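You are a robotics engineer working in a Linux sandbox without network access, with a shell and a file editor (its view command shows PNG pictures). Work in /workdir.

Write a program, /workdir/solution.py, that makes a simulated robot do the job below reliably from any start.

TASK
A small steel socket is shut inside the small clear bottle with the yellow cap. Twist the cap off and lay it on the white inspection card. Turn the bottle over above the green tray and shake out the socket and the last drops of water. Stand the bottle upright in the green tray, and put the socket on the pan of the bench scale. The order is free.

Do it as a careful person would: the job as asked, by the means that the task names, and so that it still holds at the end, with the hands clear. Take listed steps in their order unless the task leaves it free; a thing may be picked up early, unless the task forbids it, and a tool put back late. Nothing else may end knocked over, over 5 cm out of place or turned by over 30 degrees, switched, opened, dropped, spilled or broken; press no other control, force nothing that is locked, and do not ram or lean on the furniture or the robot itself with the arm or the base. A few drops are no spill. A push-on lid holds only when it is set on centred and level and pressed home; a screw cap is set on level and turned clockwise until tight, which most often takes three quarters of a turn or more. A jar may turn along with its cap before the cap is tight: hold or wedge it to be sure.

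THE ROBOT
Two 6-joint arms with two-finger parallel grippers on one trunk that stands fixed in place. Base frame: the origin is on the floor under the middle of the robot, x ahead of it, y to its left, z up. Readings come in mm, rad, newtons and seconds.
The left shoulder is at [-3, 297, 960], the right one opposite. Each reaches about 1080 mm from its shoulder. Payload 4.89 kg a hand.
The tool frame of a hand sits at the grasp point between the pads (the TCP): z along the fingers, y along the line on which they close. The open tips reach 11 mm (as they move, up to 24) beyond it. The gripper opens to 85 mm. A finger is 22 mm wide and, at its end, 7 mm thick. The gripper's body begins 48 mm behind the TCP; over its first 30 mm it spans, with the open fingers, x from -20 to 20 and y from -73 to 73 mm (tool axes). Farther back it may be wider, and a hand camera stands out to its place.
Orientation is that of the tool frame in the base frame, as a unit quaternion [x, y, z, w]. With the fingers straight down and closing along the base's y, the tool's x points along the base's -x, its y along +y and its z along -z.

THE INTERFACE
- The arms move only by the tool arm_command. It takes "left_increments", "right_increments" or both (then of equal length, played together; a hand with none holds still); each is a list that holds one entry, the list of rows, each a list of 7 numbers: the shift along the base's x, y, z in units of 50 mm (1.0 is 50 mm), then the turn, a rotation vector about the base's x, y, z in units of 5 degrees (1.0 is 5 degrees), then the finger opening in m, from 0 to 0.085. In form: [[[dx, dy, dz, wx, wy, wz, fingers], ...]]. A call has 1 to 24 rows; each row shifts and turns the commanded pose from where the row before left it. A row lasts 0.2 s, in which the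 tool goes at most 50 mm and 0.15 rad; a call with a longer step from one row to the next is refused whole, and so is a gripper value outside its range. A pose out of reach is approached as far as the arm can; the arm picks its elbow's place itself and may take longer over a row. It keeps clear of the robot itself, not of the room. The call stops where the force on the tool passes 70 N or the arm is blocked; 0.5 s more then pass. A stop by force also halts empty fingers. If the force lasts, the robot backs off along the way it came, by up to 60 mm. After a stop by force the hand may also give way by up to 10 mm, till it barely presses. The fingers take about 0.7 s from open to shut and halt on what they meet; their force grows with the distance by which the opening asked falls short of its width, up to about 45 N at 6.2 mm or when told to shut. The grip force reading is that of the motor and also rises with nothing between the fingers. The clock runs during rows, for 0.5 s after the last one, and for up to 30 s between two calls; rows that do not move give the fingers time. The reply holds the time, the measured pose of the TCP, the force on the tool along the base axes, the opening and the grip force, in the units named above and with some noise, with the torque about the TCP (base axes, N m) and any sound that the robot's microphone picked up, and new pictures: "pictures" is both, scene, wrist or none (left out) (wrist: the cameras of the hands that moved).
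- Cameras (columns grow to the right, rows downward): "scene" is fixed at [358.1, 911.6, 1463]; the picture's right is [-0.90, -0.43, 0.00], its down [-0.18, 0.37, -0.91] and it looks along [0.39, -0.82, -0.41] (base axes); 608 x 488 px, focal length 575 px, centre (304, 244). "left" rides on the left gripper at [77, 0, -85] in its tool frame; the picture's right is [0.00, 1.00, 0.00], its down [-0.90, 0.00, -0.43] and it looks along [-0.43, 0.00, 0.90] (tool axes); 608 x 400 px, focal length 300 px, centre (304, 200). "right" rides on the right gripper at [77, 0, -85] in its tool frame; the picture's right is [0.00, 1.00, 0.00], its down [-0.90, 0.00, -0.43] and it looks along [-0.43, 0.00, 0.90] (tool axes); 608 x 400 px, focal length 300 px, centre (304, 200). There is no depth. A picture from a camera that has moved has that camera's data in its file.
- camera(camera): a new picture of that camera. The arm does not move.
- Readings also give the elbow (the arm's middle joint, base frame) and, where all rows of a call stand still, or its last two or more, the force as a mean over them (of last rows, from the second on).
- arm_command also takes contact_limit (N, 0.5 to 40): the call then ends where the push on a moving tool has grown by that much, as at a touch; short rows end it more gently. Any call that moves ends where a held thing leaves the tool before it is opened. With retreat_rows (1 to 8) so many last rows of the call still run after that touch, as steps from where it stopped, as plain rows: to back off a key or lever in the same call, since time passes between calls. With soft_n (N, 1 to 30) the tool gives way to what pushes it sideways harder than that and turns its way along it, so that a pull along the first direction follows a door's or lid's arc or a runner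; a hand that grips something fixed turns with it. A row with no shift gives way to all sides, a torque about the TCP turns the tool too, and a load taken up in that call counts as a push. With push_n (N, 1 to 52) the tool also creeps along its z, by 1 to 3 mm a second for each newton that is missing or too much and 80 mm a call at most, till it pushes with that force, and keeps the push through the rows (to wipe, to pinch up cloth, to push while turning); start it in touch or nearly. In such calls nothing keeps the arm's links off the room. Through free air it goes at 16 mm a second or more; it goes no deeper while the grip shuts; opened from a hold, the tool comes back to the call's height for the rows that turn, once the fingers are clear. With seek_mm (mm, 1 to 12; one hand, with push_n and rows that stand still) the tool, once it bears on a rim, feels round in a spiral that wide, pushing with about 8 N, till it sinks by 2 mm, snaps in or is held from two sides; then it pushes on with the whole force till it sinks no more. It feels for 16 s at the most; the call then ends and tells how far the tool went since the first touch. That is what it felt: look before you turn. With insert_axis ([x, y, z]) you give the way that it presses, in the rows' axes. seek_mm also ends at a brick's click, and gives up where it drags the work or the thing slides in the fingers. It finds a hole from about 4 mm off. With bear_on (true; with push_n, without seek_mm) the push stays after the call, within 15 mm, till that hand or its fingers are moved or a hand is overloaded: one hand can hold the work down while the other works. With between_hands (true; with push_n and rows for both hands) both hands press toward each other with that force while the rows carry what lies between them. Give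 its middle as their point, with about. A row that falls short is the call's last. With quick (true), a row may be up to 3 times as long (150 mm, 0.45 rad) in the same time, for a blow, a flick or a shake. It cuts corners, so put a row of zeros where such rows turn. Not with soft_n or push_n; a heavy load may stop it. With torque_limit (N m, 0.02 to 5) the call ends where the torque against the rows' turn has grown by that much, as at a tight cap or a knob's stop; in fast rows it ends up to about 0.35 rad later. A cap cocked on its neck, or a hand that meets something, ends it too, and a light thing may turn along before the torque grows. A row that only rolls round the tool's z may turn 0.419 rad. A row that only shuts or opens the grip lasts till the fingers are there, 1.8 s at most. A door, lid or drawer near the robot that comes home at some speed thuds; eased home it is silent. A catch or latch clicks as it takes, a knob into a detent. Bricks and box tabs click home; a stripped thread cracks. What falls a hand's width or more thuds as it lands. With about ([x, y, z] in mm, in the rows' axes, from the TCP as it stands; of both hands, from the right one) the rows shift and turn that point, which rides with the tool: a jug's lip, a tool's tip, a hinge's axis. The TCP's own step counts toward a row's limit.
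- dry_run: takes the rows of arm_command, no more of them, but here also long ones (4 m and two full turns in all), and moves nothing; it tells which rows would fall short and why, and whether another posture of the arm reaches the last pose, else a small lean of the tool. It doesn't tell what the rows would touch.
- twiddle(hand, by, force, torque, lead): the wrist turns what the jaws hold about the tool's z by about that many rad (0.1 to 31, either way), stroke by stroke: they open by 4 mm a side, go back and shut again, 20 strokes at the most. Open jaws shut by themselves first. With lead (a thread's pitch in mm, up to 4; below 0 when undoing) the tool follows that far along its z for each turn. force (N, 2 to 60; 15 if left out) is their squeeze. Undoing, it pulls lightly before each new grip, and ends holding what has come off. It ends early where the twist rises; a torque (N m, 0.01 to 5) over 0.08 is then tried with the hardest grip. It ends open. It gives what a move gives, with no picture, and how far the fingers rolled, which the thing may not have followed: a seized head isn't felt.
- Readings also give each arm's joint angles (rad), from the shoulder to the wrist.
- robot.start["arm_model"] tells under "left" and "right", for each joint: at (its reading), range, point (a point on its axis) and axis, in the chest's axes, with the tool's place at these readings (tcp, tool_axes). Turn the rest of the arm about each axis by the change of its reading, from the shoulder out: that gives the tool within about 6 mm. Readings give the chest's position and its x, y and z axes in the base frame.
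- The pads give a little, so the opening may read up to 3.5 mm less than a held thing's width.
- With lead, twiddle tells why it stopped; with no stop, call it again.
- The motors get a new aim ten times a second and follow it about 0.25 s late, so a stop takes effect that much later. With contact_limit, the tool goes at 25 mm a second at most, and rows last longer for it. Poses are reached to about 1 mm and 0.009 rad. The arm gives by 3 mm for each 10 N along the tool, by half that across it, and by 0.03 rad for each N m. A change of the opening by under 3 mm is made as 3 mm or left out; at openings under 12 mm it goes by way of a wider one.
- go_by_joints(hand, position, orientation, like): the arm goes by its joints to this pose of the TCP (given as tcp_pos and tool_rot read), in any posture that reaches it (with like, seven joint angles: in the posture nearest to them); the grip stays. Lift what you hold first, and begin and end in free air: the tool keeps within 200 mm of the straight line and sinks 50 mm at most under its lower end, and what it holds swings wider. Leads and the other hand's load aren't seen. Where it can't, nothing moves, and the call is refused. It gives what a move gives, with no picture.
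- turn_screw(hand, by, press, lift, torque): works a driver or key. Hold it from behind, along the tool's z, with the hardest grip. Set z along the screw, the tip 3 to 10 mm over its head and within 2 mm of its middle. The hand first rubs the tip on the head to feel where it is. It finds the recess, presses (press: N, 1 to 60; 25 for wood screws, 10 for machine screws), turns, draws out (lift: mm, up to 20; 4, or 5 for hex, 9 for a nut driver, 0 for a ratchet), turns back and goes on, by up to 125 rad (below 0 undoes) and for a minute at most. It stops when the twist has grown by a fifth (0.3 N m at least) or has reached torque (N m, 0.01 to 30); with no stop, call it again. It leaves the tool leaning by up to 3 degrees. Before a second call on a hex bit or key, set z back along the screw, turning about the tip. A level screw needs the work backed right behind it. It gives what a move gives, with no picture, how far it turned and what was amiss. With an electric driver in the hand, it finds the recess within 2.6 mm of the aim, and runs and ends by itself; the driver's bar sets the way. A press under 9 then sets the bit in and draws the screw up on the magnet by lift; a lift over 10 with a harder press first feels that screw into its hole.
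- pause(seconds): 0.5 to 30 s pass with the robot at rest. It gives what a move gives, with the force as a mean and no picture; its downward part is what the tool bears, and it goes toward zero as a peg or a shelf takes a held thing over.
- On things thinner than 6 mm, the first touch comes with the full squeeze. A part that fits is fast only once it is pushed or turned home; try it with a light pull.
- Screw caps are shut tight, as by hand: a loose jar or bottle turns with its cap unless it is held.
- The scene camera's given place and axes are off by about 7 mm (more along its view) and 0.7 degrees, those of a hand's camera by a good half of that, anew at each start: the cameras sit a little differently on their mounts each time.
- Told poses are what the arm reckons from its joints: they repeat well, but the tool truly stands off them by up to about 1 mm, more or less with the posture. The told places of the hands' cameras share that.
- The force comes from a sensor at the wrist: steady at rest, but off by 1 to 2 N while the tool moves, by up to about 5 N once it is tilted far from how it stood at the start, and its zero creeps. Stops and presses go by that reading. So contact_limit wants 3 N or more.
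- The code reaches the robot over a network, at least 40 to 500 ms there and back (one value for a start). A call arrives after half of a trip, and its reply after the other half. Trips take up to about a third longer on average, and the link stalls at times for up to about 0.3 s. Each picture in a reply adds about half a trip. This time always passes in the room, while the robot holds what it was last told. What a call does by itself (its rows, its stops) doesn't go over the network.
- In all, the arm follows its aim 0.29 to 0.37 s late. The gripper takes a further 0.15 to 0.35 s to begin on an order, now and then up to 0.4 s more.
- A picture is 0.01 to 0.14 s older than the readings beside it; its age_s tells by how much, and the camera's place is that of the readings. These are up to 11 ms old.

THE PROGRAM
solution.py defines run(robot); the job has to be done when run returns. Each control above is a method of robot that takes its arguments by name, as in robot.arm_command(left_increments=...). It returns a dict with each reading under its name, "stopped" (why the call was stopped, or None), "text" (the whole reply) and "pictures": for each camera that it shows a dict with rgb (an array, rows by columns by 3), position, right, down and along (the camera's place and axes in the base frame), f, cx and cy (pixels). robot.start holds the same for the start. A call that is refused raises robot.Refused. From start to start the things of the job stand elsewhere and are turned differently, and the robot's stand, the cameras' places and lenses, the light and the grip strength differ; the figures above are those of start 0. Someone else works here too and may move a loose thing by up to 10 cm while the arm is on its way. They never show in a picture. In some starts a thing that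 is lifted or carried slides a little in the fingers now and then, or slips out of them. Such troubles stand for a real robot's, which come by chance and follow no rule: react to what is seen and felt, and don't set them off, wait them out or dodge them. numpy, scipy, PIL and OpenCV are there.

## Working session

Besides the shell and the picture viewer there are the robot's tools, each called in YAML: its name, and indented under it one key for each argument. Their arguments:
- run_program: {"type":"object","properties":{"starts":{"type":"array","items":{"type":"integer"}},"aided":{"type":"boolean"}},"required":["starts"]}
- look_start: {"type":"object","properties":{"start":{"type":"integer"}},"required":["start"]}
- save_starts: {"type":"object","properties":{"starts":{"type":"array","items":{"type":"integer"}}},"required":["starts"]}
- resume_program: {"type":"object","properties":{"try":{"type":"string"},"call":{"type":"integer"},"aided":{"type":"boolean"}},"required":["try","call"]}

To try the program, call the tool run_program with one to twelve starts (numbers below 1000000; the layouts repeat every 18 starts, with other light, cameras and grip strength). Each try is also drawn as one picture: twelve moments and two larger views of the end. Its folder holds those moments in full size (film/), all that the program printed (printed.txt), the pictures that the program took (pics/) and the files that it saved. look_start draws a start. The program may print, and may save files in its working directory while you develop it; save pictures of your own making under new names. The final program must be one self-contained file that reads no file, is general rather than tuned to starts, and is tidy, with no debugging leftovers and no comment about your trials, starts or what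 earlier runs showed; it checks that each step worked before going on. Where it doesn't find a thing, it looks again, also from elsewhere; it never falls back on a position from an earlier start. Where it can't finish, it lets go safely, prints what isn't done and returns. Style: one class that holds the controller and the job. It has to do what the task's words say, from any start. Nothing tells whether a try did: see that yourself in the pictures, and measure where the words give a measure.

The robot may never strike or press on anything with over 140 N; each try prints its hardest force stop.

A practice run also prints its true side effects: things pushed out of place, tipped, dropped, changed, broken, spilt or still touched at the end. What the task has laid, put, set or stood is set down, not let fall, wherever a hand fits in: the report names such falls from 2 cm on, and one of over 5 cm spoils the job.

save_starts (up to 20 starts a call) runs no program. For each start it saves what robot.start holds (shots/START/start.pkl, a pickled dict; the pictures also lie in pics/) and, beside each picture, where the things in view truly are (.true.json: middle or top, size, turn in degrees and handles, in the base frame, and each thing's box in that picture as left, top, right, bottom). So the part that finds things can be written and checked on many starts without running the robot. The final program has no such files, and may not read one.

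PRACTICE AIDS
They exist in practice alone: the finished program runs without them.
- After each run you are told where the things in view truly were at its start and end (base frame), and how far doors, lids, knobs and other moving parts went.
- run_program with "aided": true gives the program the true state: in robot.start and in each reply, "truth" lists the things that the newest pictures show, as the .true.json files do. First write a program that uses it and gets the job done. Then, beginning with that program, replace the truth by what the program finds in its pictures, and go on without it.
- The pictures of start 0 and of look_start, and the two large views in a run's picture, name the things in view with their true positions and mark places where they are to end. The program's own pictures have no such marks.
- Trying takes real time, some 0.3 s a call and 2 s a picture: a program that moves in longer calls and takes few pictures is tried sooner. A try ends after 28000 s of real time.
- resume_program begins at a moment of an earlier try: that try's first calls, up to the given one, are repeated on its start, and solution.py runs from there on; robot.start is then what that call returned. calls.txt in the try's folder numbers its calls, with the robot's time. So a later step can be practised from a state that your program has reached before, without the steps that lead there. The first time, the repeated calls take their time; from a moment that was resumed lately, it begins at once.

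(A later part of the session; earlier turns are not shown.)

```bash
cd /workdir && sed -n 1,560p solution.py
```

```text
"""Get a steel socket out of a capped bottle and onto a bench scale.

The right hand works the cap from above while the left hand holds the bottle from the side.
The left hand then empties the bottle over the tray, stands it there and takes the socket
to the scale.  Lengths are in mm, angles in rad, and places in the robot's base frame.
"""
import cv2
import numpy as np
from scipy.optimize import least_squares
from scipy.spatial.transform import Rotation

LEFT, RIGHT = "left", "right"
UP = np.array([0.0, 0.0, 1.0])

# The things of the job.
BOTTLE_HEIGHT, BOTTLE_RADIUS, CAPPED_HEIGHT = 213.0, 32.0, 216.0
LABEL_TOP, LABEL_WIDTH, RING_HEIGHT = 111.0, 47.0, 200.0
WAIST = 105.0               # where the bottle is held, above its foot
CAP_HEIGHT, CAP_RADIUS = 13.0, 15.0
CARD_SIZE, CARD_HEIGHT = (127.0, 76.0), 2.0
TRAY_SIZE, TRAY_HEIGHT, TRAY_FLOOR, TRAY_WALL = (340.0, 250.0), 32.0, 4.0, 5.0
SCALE_SIZE, SCALE_HEIGHT = (220.0, 170.0), 18.0
PAN_SIZE, PAN_OFFSET = (170.0, 170.0), 18.0     # the scale's top beyond its display
SOCKET_LENGTH, SOCKET_RADIUS = 28.0, 8.5
WOOD = np.array([1.15, 1.0, 0.80])              # the bench top's hue through a true camera

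# The hand, in its tool frame.
CAMERA_PLACE = np.array([76.8, 0.0, -84.7])
CAMERA_AXES = np.array([[0.0, 1.0, 0.0], [-0.9027, 0.0, -0.4302], [-0.4302, 0.0, 0.9027]])
FULL_OPENING = 85.0
TIP_REACH = 24.0            # of nearly shut fingers, beyond the TCP
FINGER_WIDTH, FINGER_THICKNESS = 22.0, 12.0
HAND_PARTS = (([0, 0, 0], 12), ([0, 45, -55], 25), ([0, -45, -55], 25),     # as balls
              ([0, 0, -85], 50), ([70, 0, -85], 35))
ARM_LENGTH, WRIST_LENGTH, WRIST_OFFSETS = 800.0, 242.0, (100.0, 133.0)


# ---------------------------------------------------------------------------- geometry

def heading(yaw):
    return np.array([np.cos(yaw), np.sin(yaw), 0.0])


def at_height(point, z):
    return np.array([point[0], point[1], z], float)


def apart(a, b):
    """Level distance between two points."""
    return float(np.hypot(a[0] - b[0], a[1] - b[1]))


def from_above(yaw=0.0, lean=0.0):
    """Fingers down, leaning towards yaw; the camera sits behind them and looks that way too."""
    return Rotation.from_euler("ZY", [yaw, -lean]).as_matrix() @ np.diag([-1.0, 1.0, -1.0])


def from_side(yaw=0.0, roll=0.0):
    """Fingers level along yaw, with the camera on top until the hand is rolled."""
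    level = np.column_stack([UP, heading(yaw - np.pi / 2), heading(yaw)])
    return level @ Rotation.from_rotvec(roll * UP).as_matrix()


def bearing(vector):
    return np.arctan2(vector[1], vector[0])


def wrapped(angle, period=2 * np.pi):
    return (angle + period / 2) % period - period / 2


def in_frame(frame, points):
    """Level coordinates of points in the frame (middle, yaw) of a thing."""
    middle, yaw = frame
    return (np.asarray(points) - middle) @ np.column_stack([heading(yaw), heading(yaw + np.pi / 2)])


def from_frame(frame, coordinates):
    """The points with these level coordinates in the frame (middle, yaw) of a thing."""
    middle, yaw = frame
    return middle + np.asarray(coordinates) @ np.array([heading(yaw), heading(yaw + np.pi / 2)])


def covers(frame, size, points, margin=0.0):
    """Whether a rectangle of this size, grown by the margin, covers each of the points."""
    return (np.abs(in_frame(frame, points)) < np.array(size) / 2 + margin).all(-1)


def grid(*axes):
    return np.stack(np.meshgrid(*axes, indexing="ij"), -1).reshape(-1, len(axes))


def steps(span, step):
    return step * np.arange(-round(span / step), round(span / step) + 1)


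# ---------------------------------------------------------------------------- pictures
# A view is a camera's picture as the robot gives it, with "axes" (right, down, along)
# and "clear", the mask of the pixels that the robot itself doesn't cover.

def project(view, points):
    local = (np.asarray(points) - view["position"]) @ view["axes"].T
    scale = view["f"] / np.maximum(local[..., 2:], 1.0)
    return local[..., :2] * scale + [view["cx"] - 0.5, view["cy"] - 0.5]


def ray(view, pixels):
    """Directions through the pixels, one unit long along the camera's axis."""
    offset = (np.asarray(pixels, float) + 0.5 - [view["cx"], view["cy"]]) / view["f"]
    return offset @ view["axes"][:2] + view["axes"][2]


def on_level(view, pixels, z):
    rays = ray(view, pixels)
    return view["position"] + rays * (z - view["position"][2]) / np.minimum(rays[..., 2:], -1e-3)


def along_sight(view, point, z):
    """The point moved along the camera's line of sight to this height."""
    return on_level(view, project(view, point), z)


def sample(image, pixels):
    """Values of a one-channel image at the pixels; NaN outside it."""
    flat = pixels.reshape(len(pixels), -1, 2).astype(np.float32)
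    values = cv2.remap(image, flat, None, cv2.INTER_LINEAR, borderValue=np.nan)
    return values.reshape(pixels.shape[:-1])


def white_balance(picture):
    """The gains that give the bench top, the commonest bright hue in view, its true colour."""
    rgb = cv2.blur(picture["rgb"], (5, 5)).reshape(-1, 3) + 1.0
    gains = np.log(WOOD * rgb[:, 1:2] / rgb)[:, ::2]
    usable = (rgb[:, 1] > 100) & (rgb.max(1) < 250) & (np.abs(gains.sum(1)) < 0.25)
    counts, red, blue = np.histogram2d(*gains.T, bins=81, range=[[-0.4, 0.4]] * 2,
                                       weights=usable * rgb[:, 1] ** 2)
    row, column = np.unravel_index(cv2.GaussianBlur(counts, (0, 0), 3).argmax(), counts.shape)
    return np.exp([red[row], 0, blue[column]])


def channels(view, blur=0.7):
    return cv2.split(cv2.GaussianBlur(view["rgb"].astype(np.float32), (0, 0), blur))


def yellowness(view):
    r, g, b = channels(view)
    return (1.5 * g - 0.5 * r - b) / (r + 10) * (r > 0.93 * g) * (r > 60)


def greenness(view):
    r, g, b = channels(view)
    return (g - np.maximum(r, b)) / (g + 20)


def paleness(view):
    """Near 1 for white and for steel, about 0.65 for wood, 0 for dark things."""
    rgb = np.array(channels(view))
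    return rgb.min(0) / (rgb.max(0) + 1) * np.clip((rgb.max(0) - 70) / 50, 0, 1)


def hide_hand(view, opening, holding):
    """Take the camera's own fingers, and what they hold, out of the clear mask."""
    cover = np.zeros(view["clear"].shape, np.uint8)
    tip, gap = TIP_REACH + 2 - 13 * (opening / FULL_OPENING) ** 2, opening / 2
    inner, front = (0.0, 20.0) if holding else (gap - 2, 13.0)
    finger = [[front, inner, tip], [13, gap + 10, tip], [-13, inner, tip],
              [13, gap + 17, tip - 45], [-13, inner, tip - 45]]
    links = [[15, inner, tip - 40], [16, gap + 22, tip - 38], [-15, inner - 4, tip - 40],
             [22, 0.4 * gap + 56, -45], [22, 0.4 * gap + 56, -70], [-22, 0.4 * gap, -48]]
    for corners in (finger, links):
        for side in (-1, 1):
            points = view["tcp"] + np.multiply(corners, [1, side, 1]) @ view["tool"].T
            cv2.fillConvexPoly(cover, cv2.convexHull(project(view, points).astype(np.int32)), 1)
    view["clear"] &= cover == 0


def hide_rod(view, start, end, radius):
    """Take a round bar between two points out of the clear mask."""
    turn = np.linspace(0, 2 * np.pi, 12, endpoint=False)[:, None]
    axis = (end - start) / np.linalg.norm(end - start)
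    across = np.linalg.svd(axis[None])[2][1:]
    ring = 1.04 * radius * (np.cos(turn) * across[0] + np.sin(turn) * across[1])
    points = np.vstack([start + ring, end + ring])
    points = points[(points - view["position"]) @ view["axes"][2] > 20]
    if len(points) > 2:
        cover = np.zeros(view["clear"].shape, np.uint8)
        cv2.fillConvexPoly(cover, cv2.convexHull(project(view, points).astype(np.int32)), 1)
        view["clear"] &= cover == 0


def mount_error(pictures):
    """How far a hand camera sits off its told place, from the outline of the open fingertips."""
    light = np.max([picture["rgb"].max(2) for picture in pictures], 0).astype(np.float32)
    light = np.minimum(cv2.GaussianBlur(light, (0, 0), 0.6), 130)
    lens = dict(pictures[0], position=CAMERA_PLACE, axes=CAMERA_AXES)
    share = np.linspace(0.15, 0.85, 10)[:, None]
    points, outward = [], []
    for side in (-1, 1):
        y = side * FULL_OPENING / 2
        for ends in ([[9.5, y + side, 9], [9.5, y + 6 * side, 9]], [[9.5, y, 9], [-7, y, 9]],
                     [[-9.5, y, 5], [-9.5, y, -20]]):
            ends = np.array(ends)
            first, last = project(lens, ends)
            normal = (last - first)[::-1] * [1, -1] / np.linalg.norm(last - first)
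            points.append(ends[0] + share * (ends[1] - ends[0]))
            outward.append(normal * np.sign(normal @ (first - project(lens, [0, y + 3 * side, 0]))))
    points, outward = np.array(points), np.array(outward)[:, None]
    error = np.zeros(3)
    for span, step, gap in ((15, 1.5, 3.5), (2, 0.5, 1.5), (0.6, 0.15, 1.1)):
        trials = error + grid(*[steps(span, step)] * 3)
        pixels = project(lens, points - trials[:, None, None])
        contrast = sample(light, pixels + gap * outward) - sample(light, pixels - gap * outward)
        error = trials[np.nan_to_num(contrast).mean((1, 2)).argmax()]
    return error


def find_caps(view):
    """Middles of the tops of all level yellow caps in view, the best match first.

    The distance follows from the cap's size in the picture.
    """
    yellow = yellowness(view)
    plain = np.median(yellow[view["clear"]])
    mask = cv2.morphologyEx((yellow > plain + 0.135).astype(np.uint8), cv2.MORPH_OPEN,
                            np.ones((2, 2), np.uint8), anchor=(0, 0))
    mask = np.roll(mask, (1, 1), (0, 1))
    turn = np.linspace(0, 2 * np.pi, 48, endpoint=False)
    normals = np.column_stack([np.cos(turn), np.sin(turn)])
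    rim = np.column_stack([CAP_RADIUS * normals, np.full(48, -1.5)])
    inside = cv2.erode(view["clear"].astype(np.uint8), np.ones((3, 3), np.uint8), borderValue=0)
    found = []
    for contour in cv2.findContours(mask, cv2.RETR_EXTERNAL, cv2.CHAIN_APPROX_NONE)[0]:
        hull, edge = cv2.convexHull(contour), contour[:, 0]
        if cv2.contourArea(hull) < 120 or inside[edge[:, 1], edge[:, 0]].mean() < 0.9:
            continue
        blob = cv2.fillConvexPoly(np.zeros_like(mask), hull, 1) > 0
        if np.percentile(yellow[blob], 85) < plain + 0.19:
            continue
        extent = (edge @ normals.T).max(0)
        width = (extent[:24] + extent[24:]).min()
        guess = view["position"] + ray(view, edge.mean(0)) * 2 * CAP_RADIUS * view["f"] / width
        downward = project(view, guess - UP) - project(view, guess)
        downward = normals @ downward / np.linalg.norm(downward)

        def misfit(place):
            outline = project(view, place + np.vstack([rim, rim - (CAP_HEIGHT + 1) * UP]))
            return (outline @ normals.T).max(0) - extent

        # The top's outline tells most, but where glare washes it out the skirt's has to do.
        for half, rest, doubt in ((downward < 0.15, 0.15, 0.0), (downward > -0.15, 0.01, 0.03)):
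            place = least_squares(lambda p: misfit(p)[half], guess).x
            flaw = np.sqrt(np.mean(misfit(place) ** 2 * np.where(half, 1.0, rest))) / width
            if flaw < 0.05:
                found.append((flaw + doubt, place))
                break
    return [place for _, place in sorted(found, key=lambda entry: entry[0])]


def find_rectangle(view, feature, contrast, size, skirt, frame, span):
    """Best fit (score, frame) of a level rectangle that outdoes its surround in a feature.

    It is looked for within `span` of the given frame.  With a span of 0 the frame is only
    adjusted, to whichever sides are in view.  A score of 1 means a step of at least
    `contrast` all round.  Sides that face the camera are looked for `skirt` lower down.
    """
    feature = np.where(view["clear"], feature(view), np.nan).astype(np.float32)
    normals = np.repeat([[1.0, 0], [0, 1], [-1, 0], [0, -1]], 10, 0)
    outline = (normals + np.tile(np.linspace(-0.85, 0.85, 10), 4)[:, None] * normals[:, ::-1])
    outline *= np.array(size) / 2
    middle, top, yaw = frame[0][:2], frame[0][2], frame[1]
    stages = [(span, 8, 90, 4.5, 8), (10, 2, 5, 1.25, 4), (3, 0.75, 1.5, 0.5, 2)]
    for reach, step, sweep, turn, gap in stages if span else stages[1:]:
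        places = middle + grid(steps(reach, step), steps(reach, step))
        yaws = yaw + np.radians(steps(sweep, turn))
        scores = np.empty((len(yaws), len(places)))
        for row, trial in enumerate(yaws):
            spin = Rotation.from_rotvec(trial * UP).as_matrix()[:2, :2]
            edge, out = places[:, None] + outline @ spin.T, normals @ spin.T
            facing = ((view["position"][:2] - edge) * out).sum(-1, keepdims=True) > 0
            inner, outer = (sample(feature, project(view, np.concatenate(
                [edge + shift * out, top - skirt * facing], -1))) for shift in (-gap, gap))
            evidence = np.tanh(2 * (inner - outer) / contrast)
            seen = np.isfinite(evidence).sum(1)
            scores[row] = np.nansum(evidence, 1) / (0.6 * seen + 0.4 * len(outline))
        if step == 2:
            score = scores.max()
        if not span:
            scores -= 0.004 * np.linalg.norm(places - middle, axis=1) + np.abs(yaws - yaw)[:, None]
        if step < 8:
            rows, columns = np.nonzero(scores >= scores.max() - 0.02)
        else:
            rows, columns = np.unravel_index([scores.argmax()], scores.shape)
        middle, yaw = places[columns].mean(0), yaws[rows].mean()
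    return score, (at_height(middle, top), wrapped(yaw, np.pi))


def disc(size):
    return cv2.getStructuringElement(cv2.MORPH_ELLIPSE, (int(size) | 1,) * 2)


def sighting(view, blob, level, height):
    """A patch this high above a level, as (place on the level, yaw, length, width)."""
    points = on_level(view, np.argwhere(blob)[:, ::-1], level + height)[:, :2]
    spread, axes = np.linalg.eigh(np.cov(points.T))
    width, length = np.sqrt(12 * np.maximum(spread, 0))
    return at_height(points.mean(0), level), np.arctan2(axes[1, 1], axes[0, 1]), length, width


def patches(view, mask, level):
    """The socket-sized patches of a mask, as (sighting, pixels, surrounding pixels)."""
    count, labels, stats, _ = cv2.connectedComponentsWithStats(mask)
    for label in range(1, count):
        if 15 <= stats[label, cv2.CC_STAT_AREA] <= 6000:
            hull = cv2.convexHull(cv2.findNonZero((labels == label).astype(np.uint8)))
            blob = cv2.fillConvexPoly(np.zeros_like(mask), hull, 1)
            seen = sighting(view, blob, level, SOCKET_RADIUS + 2)
            if 12 < seen[2] < 50 and 8.5 < seen[3] < 28 and view["clear"][blob > 0].mean() > 0.4:
                yield seen, blob > 0, cv2.dilate(blob, disc(9)) > blob


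def within_rim(view, tray):
    """The mask of the pixels that look into the tray."""
    pixels = np.indices(view["clear"].shape)[::-1].transpose(1, 2, 0)
    return covers(tray, TRAY_SIZE, on_level(view, pixels, tray[0][2]), -TRAY_WALL)


def find_steel_on_green(view, level, region=True):
    """Sightings of patches that aren't green but are ringed by green, the best match first."""
    r, g, _ = channels(view, 0.6)
    green = greenness(view) > 0.06
    mask = (region & (g < 1.08 * r + 4)).astype(np.uint8)
    mask = cv2.morphologyEx(mask, cv2.MORPH_CLOSE, disc(3))
    found = []
    for seen, blob, surround in patches(view, mask, level):
        tint = np.mean((g - r)[blob])
        if green[surround].mean() > 0.5 and tint < 12:
            flaw = abs(np.log(seen[2] * seen[3] / 400)) + max(0, tint + 5) / 10
            # A socket that stands on end mirrors the green with all but its top.
            if seen[2] <= 22:
                seen = sighting(view, blob, level, SOCKET_LENGTH)
            found.append((flaw, seen))
    return [seen for _, seen in sorted(found, key=lambda entry: entry[0])]


def find_dark_on_green(view, level, region):
    """Sightings of dark patches amid green: how a socket that stands on end looks from afar."""
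    g = channels(view, 0.6)[1]
    mask = (region & (g < 0.75 * cv2.morphologyEx(g, cv2.MORPH_CLOSE, disc(17)))).astype(np.uint8)
    mask = cv2.morphologyEx(mask, cv2.MORPH_CLOSE, disc(3))
    green = greenness(view) > 0.06
    return [seen for seen, _, surround in patches(view, mask, level)
            if green[surround].mean() > 0.95 and seen[3] > 12]


def find_steel_on_pale(view, level):
    """Sightings of patches that are darker than the wood or metal round them, but glint."""
    r, g, b = channels(view, 0.6)
    light = np.log((r + g + b) / 3 + 20)
    per_mm = view["f"] / (view["position"][2] - level)
    mask = cv2.morphologyEx(light, cv2.MORPH_BLACKHAT, disc(22 * per_mm)) > 0.25
    mask = (mask & (greenness(view) < 0.06)).astype(np.uint8)
    mask = cv2.morphologyEx(cv2.morphologyEx(mask, cv2.MORPH_CLOSE, disc(8 * per_mm)),
                            cv2.MORPH_OPEN, disc(2 * per_mm))
    found = []
    for seen, blob, surround in patches(view, mask, level):
        core = cv2.erode(blob.astype(np.uint8), disc(5 * per_mm)) > 0
        if core.any() and seen[3] > 11 and np.mean((g - b)[core]) < 60:
            plain = np.percentile(light[surround], 70)
            if np.percentile(light[blob], 10) < plain - 0.35 < np.percentile(light[core], 90):
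                found.append(seen)
    return found


def find_bottle(view, waist, tool, spans, tilt=0.0):
    """Best fit (score, foot, axis) of the bottle nearby, from its label's lines and its ring.

    The bottle runs along the tool's x, give or take `tilt` about the tool's y.  It is looked
    for within `spans` (along itself, the tool's y and the tool's z) of the given waist.
    """
    light = np.log(channels(view)[0] + 15)
    lines = np.tanh(cv2.morphologyEx(light, cv2.MORPH_BLACKHAT, np.ones((17, 1), np.uint8)) / 0.35)
    wide_lines = cv2.blur(cv2.dilate(lines, np.ones((7, 3), np.uint8)), (3, 5))
    yellow = cv2.morphologyEx(yellowness(view), cv2.MORPH_TOPHAT, np.ones((61, 1), np.uint8))
    yellow = np.tanh(np.maximum(yellow - 0.08, 0) / 0.15)
    all_round = np.linspace(0, 2 * np.pi, 32, endpoint=False)
    front, flanks = np.linspace(np.pi, 2 * np.pi, 12), np.array([-0.4, 0, np.pi, np.pi + 0.4])

    def pose(trials):
        cos, sin = np.cos(trials[..., 3:]), np.sin(trials[..., 3:])
        axis, depth = cos * tool[:, 0] + sin * tool[:, 2], cos * tool[:, 2] - sin * tool[:, 0]
        return waist + trials[..., 1:3] @ tool.T[1:] + (trials[..., :1] - WAIST) * axis, axis, depth

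    def scores(trials, dark):
        foot, axis, depth = pose(trials[:, None])

        def arc(image, turn, height, radius, unseen):
            spokes = np.cos(turn)[:, None] * tool[:, 1] + np.sin(turn)[:, None] * depth
            pixels = project(view, foot + height * axis + radius * spokes)
            return np.nan_to_num(sample(image, pixels), nan=unseen).mean(1)

        label = (arc(dark, all_round, LABEL_TOP, BOTTLE_RADIUS, 0.25)
                 - 0.6 * arc(lines, all_round, LABEL_TOP - 3.5, BOTTLE_RADIUS, 0.2)
                 + 0.3 * arc(dark, all_round, LABEL_TOP - LABEL_WIDTH, BOTTLE_RADIUS, 0.25))
        ring = (arc(yellow, front, RING_HEIGHT, CAP_RADIUS - 0.5, 0.1)
                + 0.3 * arc(yellow, front - np.pi, RING_HEIGHT, CAP_RADIUS - 0.5, 0.1)
                - arc(yellow, flanks, RING_HEIGHT, CAP_RADIUS + 1.5, 0.0))
        strays = np.maximum(np.abs(trials[:, :3]) - spans, 0).sum(1)
        return label + 0.6 * ring - 0.35 * np.abs(trials[:, 3]) - 0.05 * strays

    trials = grid(steps(spans[0], 2), steps(spans[1], 3), steps(spans[2], 3), steps(tilt, 0.06))
    fits = []
    for trial in trials[np.argsort(-scores(trials, wide_lines))[:30]]:
        for size in (1.5, 0.75, 0.75):
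            near = trial + grid(*[steps(size, size)] * 3, steps(min(tilt, size / 40), size / 40))
            values = scores(near, lines)
            trial = near[values.argmax()]
        fits.append((values.max(), *pose(trial)[:2]))
    return max(fits, key=lambda fit: fit[0])


# ---------------------------------------------------------------------------- the job

# What marks the flat things: feature, its least step, size, height and visible skirt.
FLAT_THINGS = {"card": (paleness, 0.10, CARD_SIZE, CARD_HEIGHT, 0.0),
               "scale": (paleness, 0.10, SCALE_SIZE, SCALE_HEIGHT, 0.0),
               "tray": (greenness, 0.12, TRAY_SIZE, TRAY_HEIGHT, TRAY_HEIGHT)}

# Places and leans from which each hand's camera takes in its half of the bench.
LOOKOUTS = {LEFT: [([600, 300, 1250], 0.1), ([560, 100, 1260], 0.2), ([560, 480, 1260], 0.2)],
            RIGHT: [([600, -340, 1280], 0.26), ([560, -150, 1280], 0.2), ([560, -520, 1280], 0.2)]}

# The left arm's joints with the hand pointing down, and with it level.
DOWNWARD_POSTURE = [0.0, 0.1, 0.0, 1.2, 1.3, 1.57, 0.0]
LEVEL_POSTURE = [0.5, 0.3, 0.0, 1.5, 0.3, -1.3, 0.0]
LEVEL_REACH = 1020.0        # of the level left hand, from its arm's base
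LOWEST_LEVEL_HAND = 58.0    # above the tray's floor, when pitched to clear the rim
OVERHEAD = 270.0            # above the bench, where a downward hand clears the bottle
LEANS = (0.0, 0.15, 0.3, 0.45)      # of a downward hand, to reach far or to clear the bottle
CAP_GRIP = 12.0             # the TCP above the top of a gripped cap

# In the tray's frame.  The arm passes over the fourth corner, so the bottle isn't stood there.
POURING_SPOT = (-15, -50)
STANDING_SPOTS = ((110, 65), (110, -65), (-110, -65))


class SocketJob:
    """The controller of both arms and the steps of the job.

    A step raises RuntimeError when something goes wrong.  It is then begun again, and first
    finds and takes up whatever is no longer in hand.
    """

    def __init__(self, robot):
        self.robot = robot
        self.state = dict(robot.start)
        chest = np.array(robot.start["chest position"])
        self.base = {hand: chest + robot.start["arm_model"][hand]["point"][0] for hand in LOOKOUTS}
        self.aim = {hand: self.pose(hand) for hand in LOOKOUTS}
        self.opening = dict.fromkeys(LOOKOUTS, FULL_OPENING)
        self.mount = {}         # how far each hand's camera sits off its told place
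        self.balance = {}       # and the gains that take out its colour cast
        self.bench = None       # height of the bench top
        self.frames = {}        # flat things as last seen: (middle of the top, yaw)
        self.neck = None        # where the right hand last had the cap on the bottle
        self.hold = WAIST       # how far above its foot the left hand has the bottle
        self.bottle = None      # its foot, once it has been let go
        self.socket = None      # where it was seen in the tray

    def work(self):
        # Where the rest can go on without a step, the hand to free after it fails is named.
        plan = [("look over the bench", self.survey, None),
                ("twist the cap off", self.open_bottle, None),
                ("lay the cap on the card", self.lay_cap, RIGHT),
                ("shake the socket and the water out over the tray", self.empty_bottle, None),
                ("stand the bottle in the tray", self.stand_bottle, LEFT),
                ("put the socket on the scale", self.weigh_socket, None),
                ("see that all is still in its place", self.confirm, LEFT)]
        undone = []
        for index, (name, step, hand) in enumerate(plan):
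            if self.attempt(name, step):
                continue
            undone.append(name)
            if hand is None or not self.free(hand):
                undone += [later for later, _, _ in plan[index + 1:]]
                break
        if undone:
            self.free(RIGHT)
            self.free(LEFT)
        print("Not done: " + "; ".join(undone) if undone else "The job is done.")

    def free(self, hand):
        return self.attempt(f"let go with the {hand} hand", lambda: self.let_go(hand), 2)

    def attempt(self, name, step, tries=4):
        for _ in range(tries):
            try:
                step()
                return True
            except (RuntimeError, ValueError, self.robot.Refused) as trouble:
                print(f"Trying to {name}: {trouble}")
        return False

    # ------------------------------------------------------------------------ moving

    def call(self, control, **arguments):
        reply = getattr(self.robot, control)(**arguments)
        self.state.update(reply)
        return reply

    def pose(self, hand):
        return (np.array(self.state[hand + "_tcp_pos"], float),
                Rotation.from_quat(self.state[hand + "_tool_rot"]).as_matrix())

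    def place(self, hand):
        return self.aim[hand][0]

    def holds(self, hand):
        return self.opening[hand] == 0 and self.state[hand + "_grip_width"] > 8

    def is_level(self, hand):
        return self.aim[hand][1][2, 2] > -0.5

    def play(self, hand, poses, **options):
        """Run one row to each pose.  Gives why the arm stopped early, or None."""
        for first in range(0, len(poses), 24):
            rows = []
            for place, tool in poses[first:first + 24]:
                turn = Rotation.from_matrix(tool @ self.aim[hand][1].T).as_rotvec()
                rows.append(np.r_[(place - self.place(hand)) / 50, np.degrees(turn) / 5,
                                  self.opening[hand] / 1000].tolist())
                self.aim[hand] = place, tool
            reply = self.call("arm_command", **{hand + "_increments": [rows]}, **options)
            stopped = reply["stopped"]
            if stopped or np.linalg.norm(self.pose(hand)[0] - self.place(hand)) > 8:
                self.aim[hand] = self.pose(hand)
                return stopped or "it fell short of its aim"
        return None

    def follow(self, hand, poses, **options):
        """Go through the poses.  Gives whether a move with a contact limit ended at a touch."""
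        loaded = self.holds(hand)
        stopped = self.play(hand, poses, **options)
        if loaded and stopped:
            self.play(hand, [self.aim[hand]] * 2)
        if loaded and not self.holds(hand):
            raise RuntimeError(f"the {hand} hand lost what it held")
        if stopped and "contact_limit" not in options:
            raise RuntimeError(f"the {hand} hand stopped: {stopped}")
        return bool(stopped)

    def move(self, hand, place=None, tool=None, step=35.0, **options):
        """Go in a straight line, turning evenly on the way."""
        start, axes = self.aim[hand]
        shift = np.zeros(3) if place is None else np.asarray(place, float) - start
        turn = np.zeros(3) if tool is None else Rotation.from_matrix(tool @ axes.T).as_rotvec()
        count = int(max(np.linalg.norm(shift) / step, np.linalg.norm(turn) / 0.12)) + 1
        shares = np.arange(1, count + 1) / count
        return self.follow(hand, [(start + share * shift,
                                   Rotation.from_rotvec(share * turn).as_matrix() @ axes)
                                  for share in shares], **options)
```

```bash
cd /workdir && sed -n 560,1110p solution.py
```

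```text
                                  for share in shares], **options)

    def rise(self, hand, z, step=25.0):
        """Go straight up to this height, if the hand is below it."""
        place, tool = self.aim[hand]
        if place[2] < z - 1:
            place = at_height(place, z)
            self.move(hand, place if self.is_level(hand) else self.reachable(hand, place, tool),
                      step=step)

    def feel_down(self, hand, z, limit=3.0):
        """Sink gently to this height at most.  Gives whether the hand or its load touched."""
        return self.move(hand, at_height(self.place(hand), z), step=1.2, contact_limit=limit)

    def grip(self, hand, opening):
        self.opening[hand] = opening
        self.play(hand, [self.aim[hand]] * 2)
        return self.state[hand + "_grip_width"]

    def reachable(self, hand, place, tool):
        """The place, drawn in towards the arm's base as far as a hand from above needs."""
        wrist = place - WRIST_LENGTH * tool[:, 2] - self.base[hand]
        limit = np.hypot(np.sqrt(ARM_LENGTH ** 2 - wrist[2] ** 2) + WRIST_OFFSETS[0],
                         WRIST_OFFSETS[1])
        return place - at_height(wrist, 0) * max(0.0, 1 - limit / np.hypot(*wrist[:2]))

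    def hover(self, hand, place, tool=from_above(), step=35.0):
        self.move(hand, self.reachable(hand, np.asarray(place, float), tool), tool, step)

    def turn_wrist(self, place, tool, posture):
        """Take the left hand from pointing down to level or back, high above the bench."""
        self.call("go_by_joints", hand=LEFT, position=[float(value) for value in place],
                  orientation=Rotation.from_matrix(tool).as_quat().tolist(), like=posture)
        self.aim[LEFT] = self.pose(LEFT)

    def let_go(self, hand):
        """Set down what the hand holds where it is, and draw the hand clear."""
        if not self.is_level(hand):
            if self.holds(hand):
                self.feel_down(hand, self.bench + TIP_REACH)
            self.grip(hand, FULL_OPENING)
            self.rise(hand, 1200)
        elif self.bottle is None:
            if self.holds(hand):
                if self.aim[hand][1][2, 0] < 0.98:
                    self.carry_bottle(self.in_tray(POURING_SPOT))
                self.feel_down(hand, self.bench + LOWEST_LEVEL_HAND + 25, limit=4)
            self.release_bottle()

    # ------------------------------------------------------------------------ looking

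    def look(self, camera):
        """A new view, with the camera's place corrected and the robot masked."""
        view = dict(self.call("camera", camera=camera)["pictures"][camera])
        rgb = view["rgb"]
        view["rgb"] = np.maximum(rgb * self.balance[camera], rgb * (rgb > 250))
        view["axes"] = np.array([view["right"], view["down"], view["along"]])
        view["clear"] = np.ones(view["rgb"].shape[:2], bool)
        for hand in LOOKOUTS:
            place, tool = self.aim[hand]
            if hand == camera:
                view["tool"] = view["axes"].T @ CAMERA_AXES
                view["tcp"] = view["position"] - view["tool"] @ CAMERA_PLACE
                view["position"] = view["position"] + view["tool"] @ self.mount[hand]
                hide_hand(view, self.state[hand + "_grip_width"], self.holds(hand))
            else:
                hide_rod(view, place - 20 * tool[:, 2], place - 300 * tool[:, 2], 60)
        if self.bottle is not None:
            hide_rod(view, self.bottle, self.bottle + BOTTLE_HEIGHT * UP, BOTTLE_RADIUS + 2)
        elif camera != LEFT and self.is_level(LEFT) and self.holds(LEFT):
            place, tool = self.aim[LEFT]
            hide_rod(view, place - (self.hold + 8) * tool[:, 0],
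                     place + (BOTTLE_HEIGHT - self.hold) * tool[:, 0], BOTTLE_RADIUS + 6)
        return view

    def lookouts(self, hand, places=(), height=OVERHEAD):
        """Views from above each of the places, and then of the hand's half of the bench."""
        poses = [(at_height(place, self.bench + height), 0.0) for place in places]
        for place, lean in poses + LOOKOUTS[hand]:
            self.rise(hand, 1150)
            self.hover(hand, place, from_above(0, lean))
            yield self.look(hand)

    def spot(self, name, view, span=None):
        """Look for a flat thing within span of its last place, or all over the view."""
        feature, contrast, size, height, skirt = FLAT_THINGS[name]
        last = self.frames.get(name)
        if span is None or last is None:
            last, span = (on_level(view, [view["cx"], view["cy"]], self.bench + height), 0.0), 300
        score, frame = find_rectangle(view, feature, contrast, size, skirt, last, span)
        # Less of it need show where it hasn't moved.
        found = score > (0.5 if name in self.frames and apart(frame[0], last[0]) < 12 else 0.65)
        if found or span == 0:
            self.frames[name] = frame
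        return found

    def search(self, name, hand):
        """Look all over the bench for a flat thing, unless its place is known."""
        if name not in self.frames and not any(
                self.spot(name, view) for view in self.lookouts(hand)):
            raise RuntimeError(f"the {name} isn't to be seen")

    def settle_over(self, name, hand, offsets, goal):
        """Come down over goal() on a flat thing, looking anew at each offset from it."""
        self.search(name, hand)
        for offset in offsets:
            for _ in range(4):
                aimed = goal()
                self.hover(hand, aimed + offset)
                if not self.spot(name, self.look(hand), 130):
                    del self.frames[name]
                    raise RuntimeError(f"the {name} is no longer where it was")
                if apart(goal(), aimed) < 10:
                    break

    def watch_tray(self):
        """A view of the tray from the right hand, which keeps clear of the left."""
        self.rise(RIGHT, 1150)
        for x in (620, 700, 540):
            self.move(RIGHT, [x, min(self.frames["tray"][0][1] - 380, -40), 1250],
                      from_above(1.22, 0.44))
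            view = self.look(RIGHT)
            if self.spot("tray", view, 130):
                if "scale" not in self.frames:
                    self.spot("scale", view)
                return view
        raise RuntimeError("the tray isn't to be seen")

    def in_tray(self, coordinates):
        """A point on the tray's floor."""
        return at_height(from_frame(self.frames["tray"], coordinates), self.bench + TRAY_FLOOR)

    def pan(self):
        """The frame of the scale's pan."""
        return from_frame(self.frames["scale"], (PAN_OFFSET, 0)), self.frames["scale"][1]

    def ground(self, points):
        """Height of what lies under each point."""
        heights = np.zeros(np.shape(points)[:-1])
        for name, (_, _, size, height, _) in FLAT_THINGS.items():
            if name in self.frames:
                heights = np.where(covers(self.frames[name], size, points), height, heights)
        floor = covers(self.frames["tray"], TRAY_SIZE, points, -TRAY_WALL)
        return self.bench + np.where(floor, TRAY_FLOOR, heights)

    def survey(self):
        for hand, ((place, lean), *_) in LOOKOUTS.items():
            self.hover(hand, place, from_above(0, lean))
            picture = self.call("camera", camera=hand)["pictures"][hand]
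            self.mount[hand] = mount_error([picture, self.robot.start["pictures"][hand]])
            self.balance[hand] = white_balance(picture)

    # ------------------------------------------------------------------------ small things

    def has_room(self, hand, tips, tool, opening, margin):
        """Whether the hand gets its fingertips to a place, clear of all edges and the bottle."""
        half = [FINGER_WIDTH / 2 + margin, opening / 2 + FINGER_THICKNESS + margin, TRAY_HEIGHT]
        fingers = tips + (grid(steps(1, 0.25), steps(1, 0.1), [0, -0.5, -1]) * half) @ tool.T
        place = tips - TIP_REACH * tool[:, 2]
        return ((self.ground(fingers) < fingers[:, 2] + 2).all()
                and all(apart(self.reachable(hand, point, tool), point) < 1
                        for point in (place, place - 50 * tool[:, 2]))
                and (self.bottle is None or all(
                    apart(place + tool @ part, self.bottle) > BOTTLE_RADIUS + radius + 2 * margin
                    for part, radius in HAND_PARTS)))

    def plan_grip(self, hand, place, yaw, length, width):
        """The best (fingertips' place, tool, opening) to pinch a small thing.

        Where the fingers have no room, it is a pose to set them shut on top of the thing.
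        """
        options = grid(np.radians(np.arange(-180, 180, 15)), LEANS, steps(8, 4), [10, 6, 4], [5, 2])
        skew, lean, shift, gap, margin = options.T
        turn = np.abs(wrapped(yaw + skew))
        cost = (6 * np.abs(np.sin(2 * skew)) + 3 * np.abs(np.sin(skew)) + 0.3 * turn + 10 * lean
                + 0.2 * np.abs(shift) - 0.3 * gap - 0.6 * margin)
        for skew, lean, shift, gap, margin in options[turn < 2.4][np.argsort(cost[turn < 2.4])]:
            opening = length * abs(np.sin(skew)) + width * abs(np.cos(skew)) + 2 * gap
            tips = place + shift * heading(yaw + skew) + (3 + FINGER_WIDTH / 2 * np.sin(lean)) * UP
            if self.has_room(hand, tips, from_above(yaw + skew, lean), opening, margin):
                return tips, from_above(yaw + skew, lean), opening
        tray = self.frames["tray"]
        room = np.array(TRAY_SIZE) / 2 - TRAY_WALL - [FINGER_WIDTH / 2 + 3, FINGER_THICKNESS + 3]
        tips = self.in_tray(np.clip(in_frame(tray, place), -room, room)) + SOCKET_RADIUS * UP
        for lean, turn in grid(LEANS, [0, np.pi / 2, -np.pi / 2]):
            tool = from_above(tray[1] + turn, lean)
            if covers(tray, TRAY_SIZE, place) and self.has_room(hand, tips, tool, 0, 1):
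                return tips, tool, 0
        raise RuntimeError("there's no room for the fingers")

    def draw_out(self, hand, place, yaw):
        """Press on a thing in a corner of the tray, and slide or roll it away from the walls."""
        tray = self.frames["tray"]
        way = from_frame(tray, -np.sign(in_frame(tray, place))) - tray[0]
        along = heading(yaw) * (heading(yaw) @ way)
        start, tool = self.aim[hand]
        self.play(hand, [(start + step * (way + along), tool) for step in range(1, 11)], push_n=4)
        self.aim[hand] = self.pose(hand)[0], tool

    def pick_up(self, hand, seen, find):
        """Come down over a small thing, looking anew at each height.  Gives whether it is held."""
        self.rise(hand, self.bench + OVERHEAD)
        confirmed = False
        for height in (OVERHEAD, 120, 70, 70, 70):
            tips, tool, opening = self.plan_grip(hand, *seen)
            place = tips + height * tool[:, 2] / tool[2, 2]
            if height == 70 and np.linalg.norm(place - self.place(hand)) < 4:
                break
            self.hover(hand, place, tool)
            view = self.look(hand)
            self.spot("tray", view, 0)
            near = [other for other in find(view) if apart(other[0], seen[0]) < 40]
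            if near:
                seen, confirmed = near[0], True
            elif height == 120 and not confirmed:   # glare or shadow may hide it in any one view
                return False
        self.grip(hand, opening)
        self.move(hand, tips - (TIP_REACH + TRAY_HEIGHT) * tool[:, 2], tool)
        place = tips - TIP_REACH * tool[:, 2]
        touched = self.move(hand, place, step=1.2, contact_limit=3)
        if opening == 0:
            self.draw_out(hand, *seen[:2])
        elif np.linalg.norm(self.place(hand) - place) < 4:
            self.move(hand, self.place(hand) + 2 * touched * UP)
            if 10 < self.grip(hand, 0) < 35:
                return True
            self.grip(hand, opening)
        self.move(hand, self.place(hand) - 50 * tool[:, 2])
        self.grip(hand, 56)
        return False

    def fetch(self, hand, name, find, places):
        """Look for a small thing from one place after another, and lift it clear of the tray."""
        self.grip(hand, 56)
        if not any(self.pick_up(hand, seen, find)
                   for view in self.lookouts(hand, places) for seen in find(view)):
            raise RuntimeError(f"the {name} isn't to be had")
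        self.rise(hand, self.bench + TRAY_HEIGHT + TIP_REACH + 20, step=12)

    # ------------------------------------------------------------------------ the cap

    def caps_in_reach(self, view):
        return [cap for cap in find_caps(view) if apart(cap, self.base[RIGHT]) < 950
                and apart(cap, self.base[LEFT]) < 1250]

    def loose_caps(self, view):
        """Sightings of a cap that lies on the bench or on a flat thing."""
        found = []
        for cap in self.caps_in_reach(view):
            level = self.ground(along_sight(view, cap, self.bench + CAP_HEIGHT))
            if abs(cap[2] - level) < 70:
                place = at_height(along_sight(view, cap, level + CAP_HEIGHT), level)
                found.append((place, 0.0, 2 * CAP_RADIUS, 2 * CAP_RADIUS))
        return found

    def centre_over_cap(self, cap, height, top=None):
        """Hover over a cap until two looks in a row agree on its place."""
        for _ in range(5):
            self.hover(RIGHT, cap + height * UP)
            view = self.look(RIGHT)
            caps = [other if top is None else along_sight(view, other, top)
                    for other in self.caps_in_reach(view) if np.linalg.norm(other - cap) < 140]
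            if not caps:
                break
            before, cap = cap, min(caps, key=lambda other: np.linalg.norm(other - cap))
            if apart(before, cap) < 4:
                return cap
        raise RuntimeError("the cap is no longer where it was")

    def shut_on_cap(self, place):
        """Shut the right hand at a place over the bottle.  Gives whether it has the cap."""
        self.grip(RIGHT, 56)
        self.move(RIGHT, place + 18 * UP)
        blocked = self.move(RIGHT, place, step=4, contact_limit=4)
        if not blocked and 29 < self.grip(RIGHT, 0) < 35:
            return True
        self.grip(RIGHT, 56)
        return False

    def grip_bottle_cap(self):
        """Find the cap on the bottle, feel how high it is, and shut the right hand on it."""
        self.grip(RIGHT, FULL_OPENING)
        caps = next(filter(None, map(self.caps_in_reach, self.lookouts(RIGHT))), None)
        if not caps:
            raise RuntimeError("the bottle isn't to be seen")
        cap = self.centre_over_cap(caps[0], 90)
        self.grip(RIGHT, 0)
        self.move(RIGHT, cap + (TIP_REACH + 14) * UP, step=15)
        if not self.feel_down(RIGHT, cap[2] + TIP_REACH - 14):
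            raise RuntimeError("the fingers missed the cap")
        top = self.place(RIGHT)[2] - TIP_REACH
        self.rise(RIGHT, top + 42)
        self.grip(RIGHT, 56)
        cap = self.centre_over_cap(at_height(cap, top), 42, top)
        if not self.shut_on_cap(cap + CAP_GRIP * UP):
            raise RuntimeError("the fingers didn't get round the cap")
        self.bench = top - CAPPED_HEIGHT

    def grip_bottle(self, waist):
        """Shut the level left hand round the bottle, coming from its arm's base."""
        yaw = bearing(waist - self.base[LEFT])
        self.grip(LEFT, FULL_OPENING)
        if not self.is_level(LEFT):
            self.turn_wrist([600, 50, 1220], from_side(yaw), LEVEL_POSTURE)
        self.move(LEFT, waist - 200 * heading(yaw) + 60 * UP, from_side(yaw))
        self.move(LEFT, waist - 70 * heading(yaw))
        self.move(LEFT, waist - 3 * heading(yaw), step=15)
        if not 52 < self.grip(LEFT, 0) < 68:
            self.grip(LEFT, FULL_OPENING)
            self.move(LEFT, waist - 120 * heading(yaw), step=20)
            raise RuntimeError("the fingers didn't get round the bottle")

    def unscrew(self):
        for _ in range(4):
            reply = self.call("twiddle", hand=RIGHT, by=-8, force=40, torque=2, lead=-3)
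            self.aim[RIGHT] = self.pose(RIGHT)
            self.neck = self.place(RIGHT)
            if "come off" in (reply["stopped"] or "") and not self.move(
                    RIGHT, self.neck + 15 * UP, step=5, contact_limit=8):
                return
        self.grip(RIGHT, 56)
        raise RuntimeError("the cap doesn't come off")

    def open_bottle(self):
        if not self.holds(LEFT):
            if not self.holds(RIGHT):
                self.grip_bottle_cap()
            self.search("tray", LEFT)
            place = self.place(RIGHT)
            excess = apart(place, self.base[LEFT]) - LEVEL_REACH
            if excess > 15:
                nearer = place - excess * heading(bearing(place - self.base[LEFT]))
                for stop in (place + 8 * UP, nearer + 8 * UP, nearer):
                    self.move(RIGHT, stop, step=5)
            self.grip_bottle(self.place(RIGHT) - (CAP_GRIP + CAPPED_HEIGHT - WAIST) * UP)
        # A cap that has slipped out may be back on the neck.  If it isn't, the bottle is open.
        if self.holds(RIGHT) or self.neck is None or self.shut_on_cap(self.neck):
            self.unscrew()
        self.hover(RIGHT, at_height(self.place(RIGHT), self.bench + BOTTLE_HEIGHT + 95), step=25)

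    def cap_is_on_card(self):
        self.search("card", RIGHT)
        self.hover(RIGHT, self.frames["card"][0] + 170 * UP)
        view = self.look(RIGHT)
        return self.spot("card", view, 130) and any(
            covers(self.frames["card"], (50, 50), cap[0]) for cap in self.loose_caps(view))

    def lay_cap(self):
        if self.holds(LEFT):
            self.carry_bottle(self.in_tray(POURING_SPOT))
        if not self.holds(RIGHT):
            below = self.place(RIGHT)
            self.watch_tray()
            self.fetch(RIGHT, "cap", self.loose_caps, [below])
        if "card" not in self.frames:
            self.spot("card", self.look(RIGHT))
        self.settle_over("card", RIGHT, (200 * UP, 90 * UP), lambda: self.frames["card"][0])
        card = self.frames["card"][0]
        self.move(RIGHT, card + (CAP_HEIGHT + CAP_GRIP + 16) * UP, step=20)
        self.feel_down(RIGHT, card[2] + TIP_REACH - 6)
        self.grip(RIGHT, 56)
        if not self.cap_is_on_card():
            raise RuntimeError("the cap isn't on the card")

    # ------------------------------------------------------------------------ the bottle

    def see_hold(self):
        """See how far the bottle has slid in the left hand."""
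        view = self.look(LEFT)
        place, tool = view["tcp"], view["tool"]
        _, foot, axis = find_bottle(view, place - 5 * tool[:, 2], tool, (72, 0, 12), 0.24)
        self.hold = (place - foot) @ axis

    def bottle_pose(self, x, y, yaw, roll):
        """The left hand's pose for the bottle, rolled, mouth over (x, y) and clear of the rim."""
        tool = from_side(yaw, -roll)
        to_foot, to_mouth = max(self.hold, WAIST), BOTTLE_HEIGHT - min(self.hold, WAIST)
        height = max(122, to_foot * np.cos(roll) + BOTTLE_RADIUS * np.sin(roll) + 42,
                     -to_mouth * np.cos(roll) + CAP_RADIUS * np.sin(roll) + 38)
        place = np.array([x, y, 0]) - (BOTTLE_HEIGHT - WAIST) * tool[:, 0]
        return at_height(place, self.bench + TRAY_FLOOR + height), tool

    def carry_bottle(self, spot, roll=0.0):
        """Bring the bottle's mouth over a spot in short legs, lifting it wherever it has slid."""
        place, tool = self.aim[LEFT]
        start = np.r_[(place + (BOTTLE_HEIGHT - WAIST) * tool[:, 0])[:2], bearing(tool[:, 2]),
                      bearing(tool[2])]
        goal = np.r_[spot[:2], np.clip(self.frames["tray"][1], -0.3, 0.3), roll]
        legs = round(np.linalg.norm((goal - start) / [45, 45, 0.3, 0.3]) + 0.4)
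        for station in np.linspace(start, goal, legs + 1):
            for _ in range(3):
                touched = self.move(LEFT, *self.bottle_pose(*station), step=12, contact_limit=4)
                self.see_hold()
                self.rise(LEFT, self.bottle_pose(*station)[0][2] - 6, step=12)
                if not touched:
                    break
            else:
                raise RuntimeError("something is in the bottle's way")

    def carry_over_tray(self, coordinates):
        """Bring the upright bottle over a point of the tray.  Gives whether the socket shows."""
        if not self.holds(LEFT):
            raise RuntimeError("the bottle isn't in hand")
        for _ in range(4):
            spot = self.in_tray(coordinates)
            self.carry_bottle(spot)
            view = self.watch_tray()
            if apart(spot, self.in_tray(coordinates)) < 12:
                floor = view, spot[2], within_rim(view, self.frames["tray"])
                sockets = find_steel_on_green(*floor) or find_dark_on_green(*floor)
                if sockets:
                    self.socket = sockets[0][0]
                return bool(sockets)
        raise RuntimeError("the tray doesn't keep still")

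    def empty_bottle(self):
        for _ in range(3):
            self.carry_over_tray(POURING_SPOT)
            for stroke in (40, 100, 100):
                self.carry_bottle(self.in_tray(POURING_SPOT), 3.0)
                place, tool = self.aim[LEFT]
                self.follow(LEFT, [(place + stroke * UP, tool), (place, tool)] * 4, quick=True)
                self.follow(LEFT, [(place, tool)] * 8)
            if self.carry_over_tray(POURING_SPOT) or self.carry_over_tray(STANDING_SPOTS[0]):
                return

    def release_bottle(self):
        place, tool = self.aim[LEFT]
        yaw = bearing(tool[:, 2])
        self.grip(LEFT, FULL_OPENING)
        self.bottle = at_height(place, self.ground(place))
        self.rise(LEFT, self.bench + WAIST, step=12)
        self.move(LEFT, self.place(LEFT) - 90 * heading(yaw), from_side(yaw), step=20)

    def check_bottle(self, span):
        """See from one height after another that the bottle stands upright in the tray."""
        for _ in range(3):
            self.rise(LEFT, self.place(LEFT)[2] + 20)
            view = self.look(LEFT)
            tool = from_side(bearing(self.bottle - view["position"]))
            score, foot, _ = find_bottle(view, self.bottle + WAIST * UP, tool, (0, span, span))
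            if score > 0.38 + span / 400:       # a wider search finds better fits by chance
                self.bottle = foot
                if covers(self.frames["tray"], TRAY_SIZE, foot, -BOTTLE_RADIUS / 2):
                    return
        raise RuntimeError("the bottle isn't seen to stand in the tray")

    def set_bottle_down(self):
        """Stand the bottle in the corner of the tray that is farthest from the socket."""
        socket = self.in_tray(POURING_SPOT) if self.socket is None else self.socket
        corner = max(STANDING_SPOTS, key=lambda other: apart(self.in_tray(other), socket))
        if self.carry_over_tray(corner) and apart(self.socket, self.in_tray(corner)) < 110:
            raise RuntimeError("the socket lies where the bottle was to stand")
        spot = self.in_tray(corner)
        place, tool = self.aim[LEFT]
        # A hand that has the bottle near its foot is pitched to keep the wrist off the rim.
        pitch = np.clip((92 - self.hold) / 200, 0, 0.1)
        tool = tool @ Rotation.from_rotvec([0, -pitch, 0]).as_matrix()
        above = at_height(place, spot[2] + max(self.hold, LOWEST_LEVEL_HAND) + 12)
        touched = (self.move(LEFT, above, tool, step=10, contact_limit=4)
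                   or self.feel_down(LEFT, spot[2] + LOWEST_LEVEL_HAND, limit=4))
        self.see_hold()
        if touched and self.place(LEFT)[2] - spot[2] > self.hold + 12:
            self.socket = spot
            raise RuntimeError("the bottle's foot isn't on the tray's floor")
        self.release_bottle()

    def stand_bottle(self):
        if self.bottle is None:
            self.set_bottle_down()
        self.check_bottle(45)

    # ------------------------------------------------------------------------ the socket

    def sockets_in_tray(self, view):
        return [seen for seen in find_steel_on_green(view, self.bench + TRAY_FLOOR)
                if covers(self.frames["tray"], TRAY_SIZE, seen[0], 5)]

    def sockets_on_pan(self, view):
        return [seen for seen in find_steel_on_pale(view, self.bench + SCALE_HEIGHT)
                if covers(self.pan(), PAN_SIZE, seen[0])]

    def sockets(self, view):
        """Sightings of the socket in the tray, on the pan and on the bench round about them."""
        between = (self.in_tray((0, 0)) + self.pan()[0]) / 2
        on_bench = [seen for seen in find_steel_on_pale(view, self.bench)
                    if self.ground(seen[0]) < self.bench + 1 and apart(seen[0], between) < 280]
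        return [(place, yaw, SOCKET_LENGTH if length > 22 else 2 * SOCKET_RADIUS, 2 * SOCKET_RADIUS)
                for place, yaw, length, _ in
                self.sockets_in_tray(view) + self.sockets_on_pan(view) + on_bench]

    def carry_round_bottle(self, goal):
        """Take the downward left hand over a place at its present height, clear of the bottle."""
        start = self.place(LEFT)
        way = start, bearing(goal - start)
        ahead, aside = in_frame(way, self.bottle)
        if 0 < ahead < apart(start, goal) and abs(aside) < 150:
            self.hover(LEFT, from_frame(way, (ahead, aside - np.copysign(150, aside))),
                       self.aim[LEFT][1], step=25)
        self.hover(LEFT, at_height(goal, start[2]), step=25)

    def socket_is_on_pan(self, height):
        self.search("scale", LEFT)
        self.hover(LEFT, self.pan()[0] + [-40, 0, height])
        view = self.look(LEFT)
        return self.spot("scale", view, 130) and any(
            covers(self.pan(), PAN_SIZE, seen[0], -15) for seen in self.sockets_on_pan(view))

    def weigh_socket(self):
        self.rise(RIGHT, 1150)
        self.hover(RIGHT, LOOKOUTS[RIGHT][0][0])
        if self.is_level(LEFT):
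            self.move(LEFT, [min(560, self.place(LEFT)[0]), self.place(LEFT)[1], 1250])
            self.turn_wrist([560, 300, 1270], from_above(), DOWNWARD_POSTURE)
        self.search("scale", LEFT)
        if not self.holds(LEFT):
            first = self.place(LEFT) if self.socket is None else self.socket
            view = next(self.lookouts(LEFT, [self.in_tray((-100, 0))], OVERHEAD + 30))
            self.spot("tray", view, 130)
            places = [first] + [self.in_tray(spot) for spot in grid([-80, 80], [-70, 70])]
            self.socket = None
            self.fetch(LEFT, "socket", self.sockets, places + [self.pan()[0]])
        self.carry_round_bottle(self.pan()[0])
        self.settle_over("scale", LEFT, [[-40, 0, 125]], lambda: self.pan()[0])
        pan = self.pan()[0]
        self.move(LEFT, pan + (TIP_REACH + 18) * UP, step=20)
        self.feel_down(LEFT, pan[2] + TIP_REACH - 5)
        self.grip(LEFT, self.state["left_grip_width"] + 20)
        self.rise(LEFT, pan[2] + 70)
        if not self.socket_is_on_pan(150):
            raise RuntimeError("the socket isn't on the pan")

    def confirm(self):
        """Look at all three things once more, and put back what no longer lies in its place."""
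        if not self.socket_is_on_pan(OVERHEAD):
            self.weigh_socket()
        self.grip(LEFT, FULL_OPENING)
        self.rise(LEFT, self.bench + OVERHEAD + 10)
        self.hover(LEFT, self.bottle + [-80, 0, OVERHEAD + 10])
        self.check_bottle(12)
        if not self.cap_is_on_card():
            self.lay_cap()
        self.rise(RIGHT, self.bench + OVERHEAD)


def run(robot):
    SocketJob(robot).work()
```

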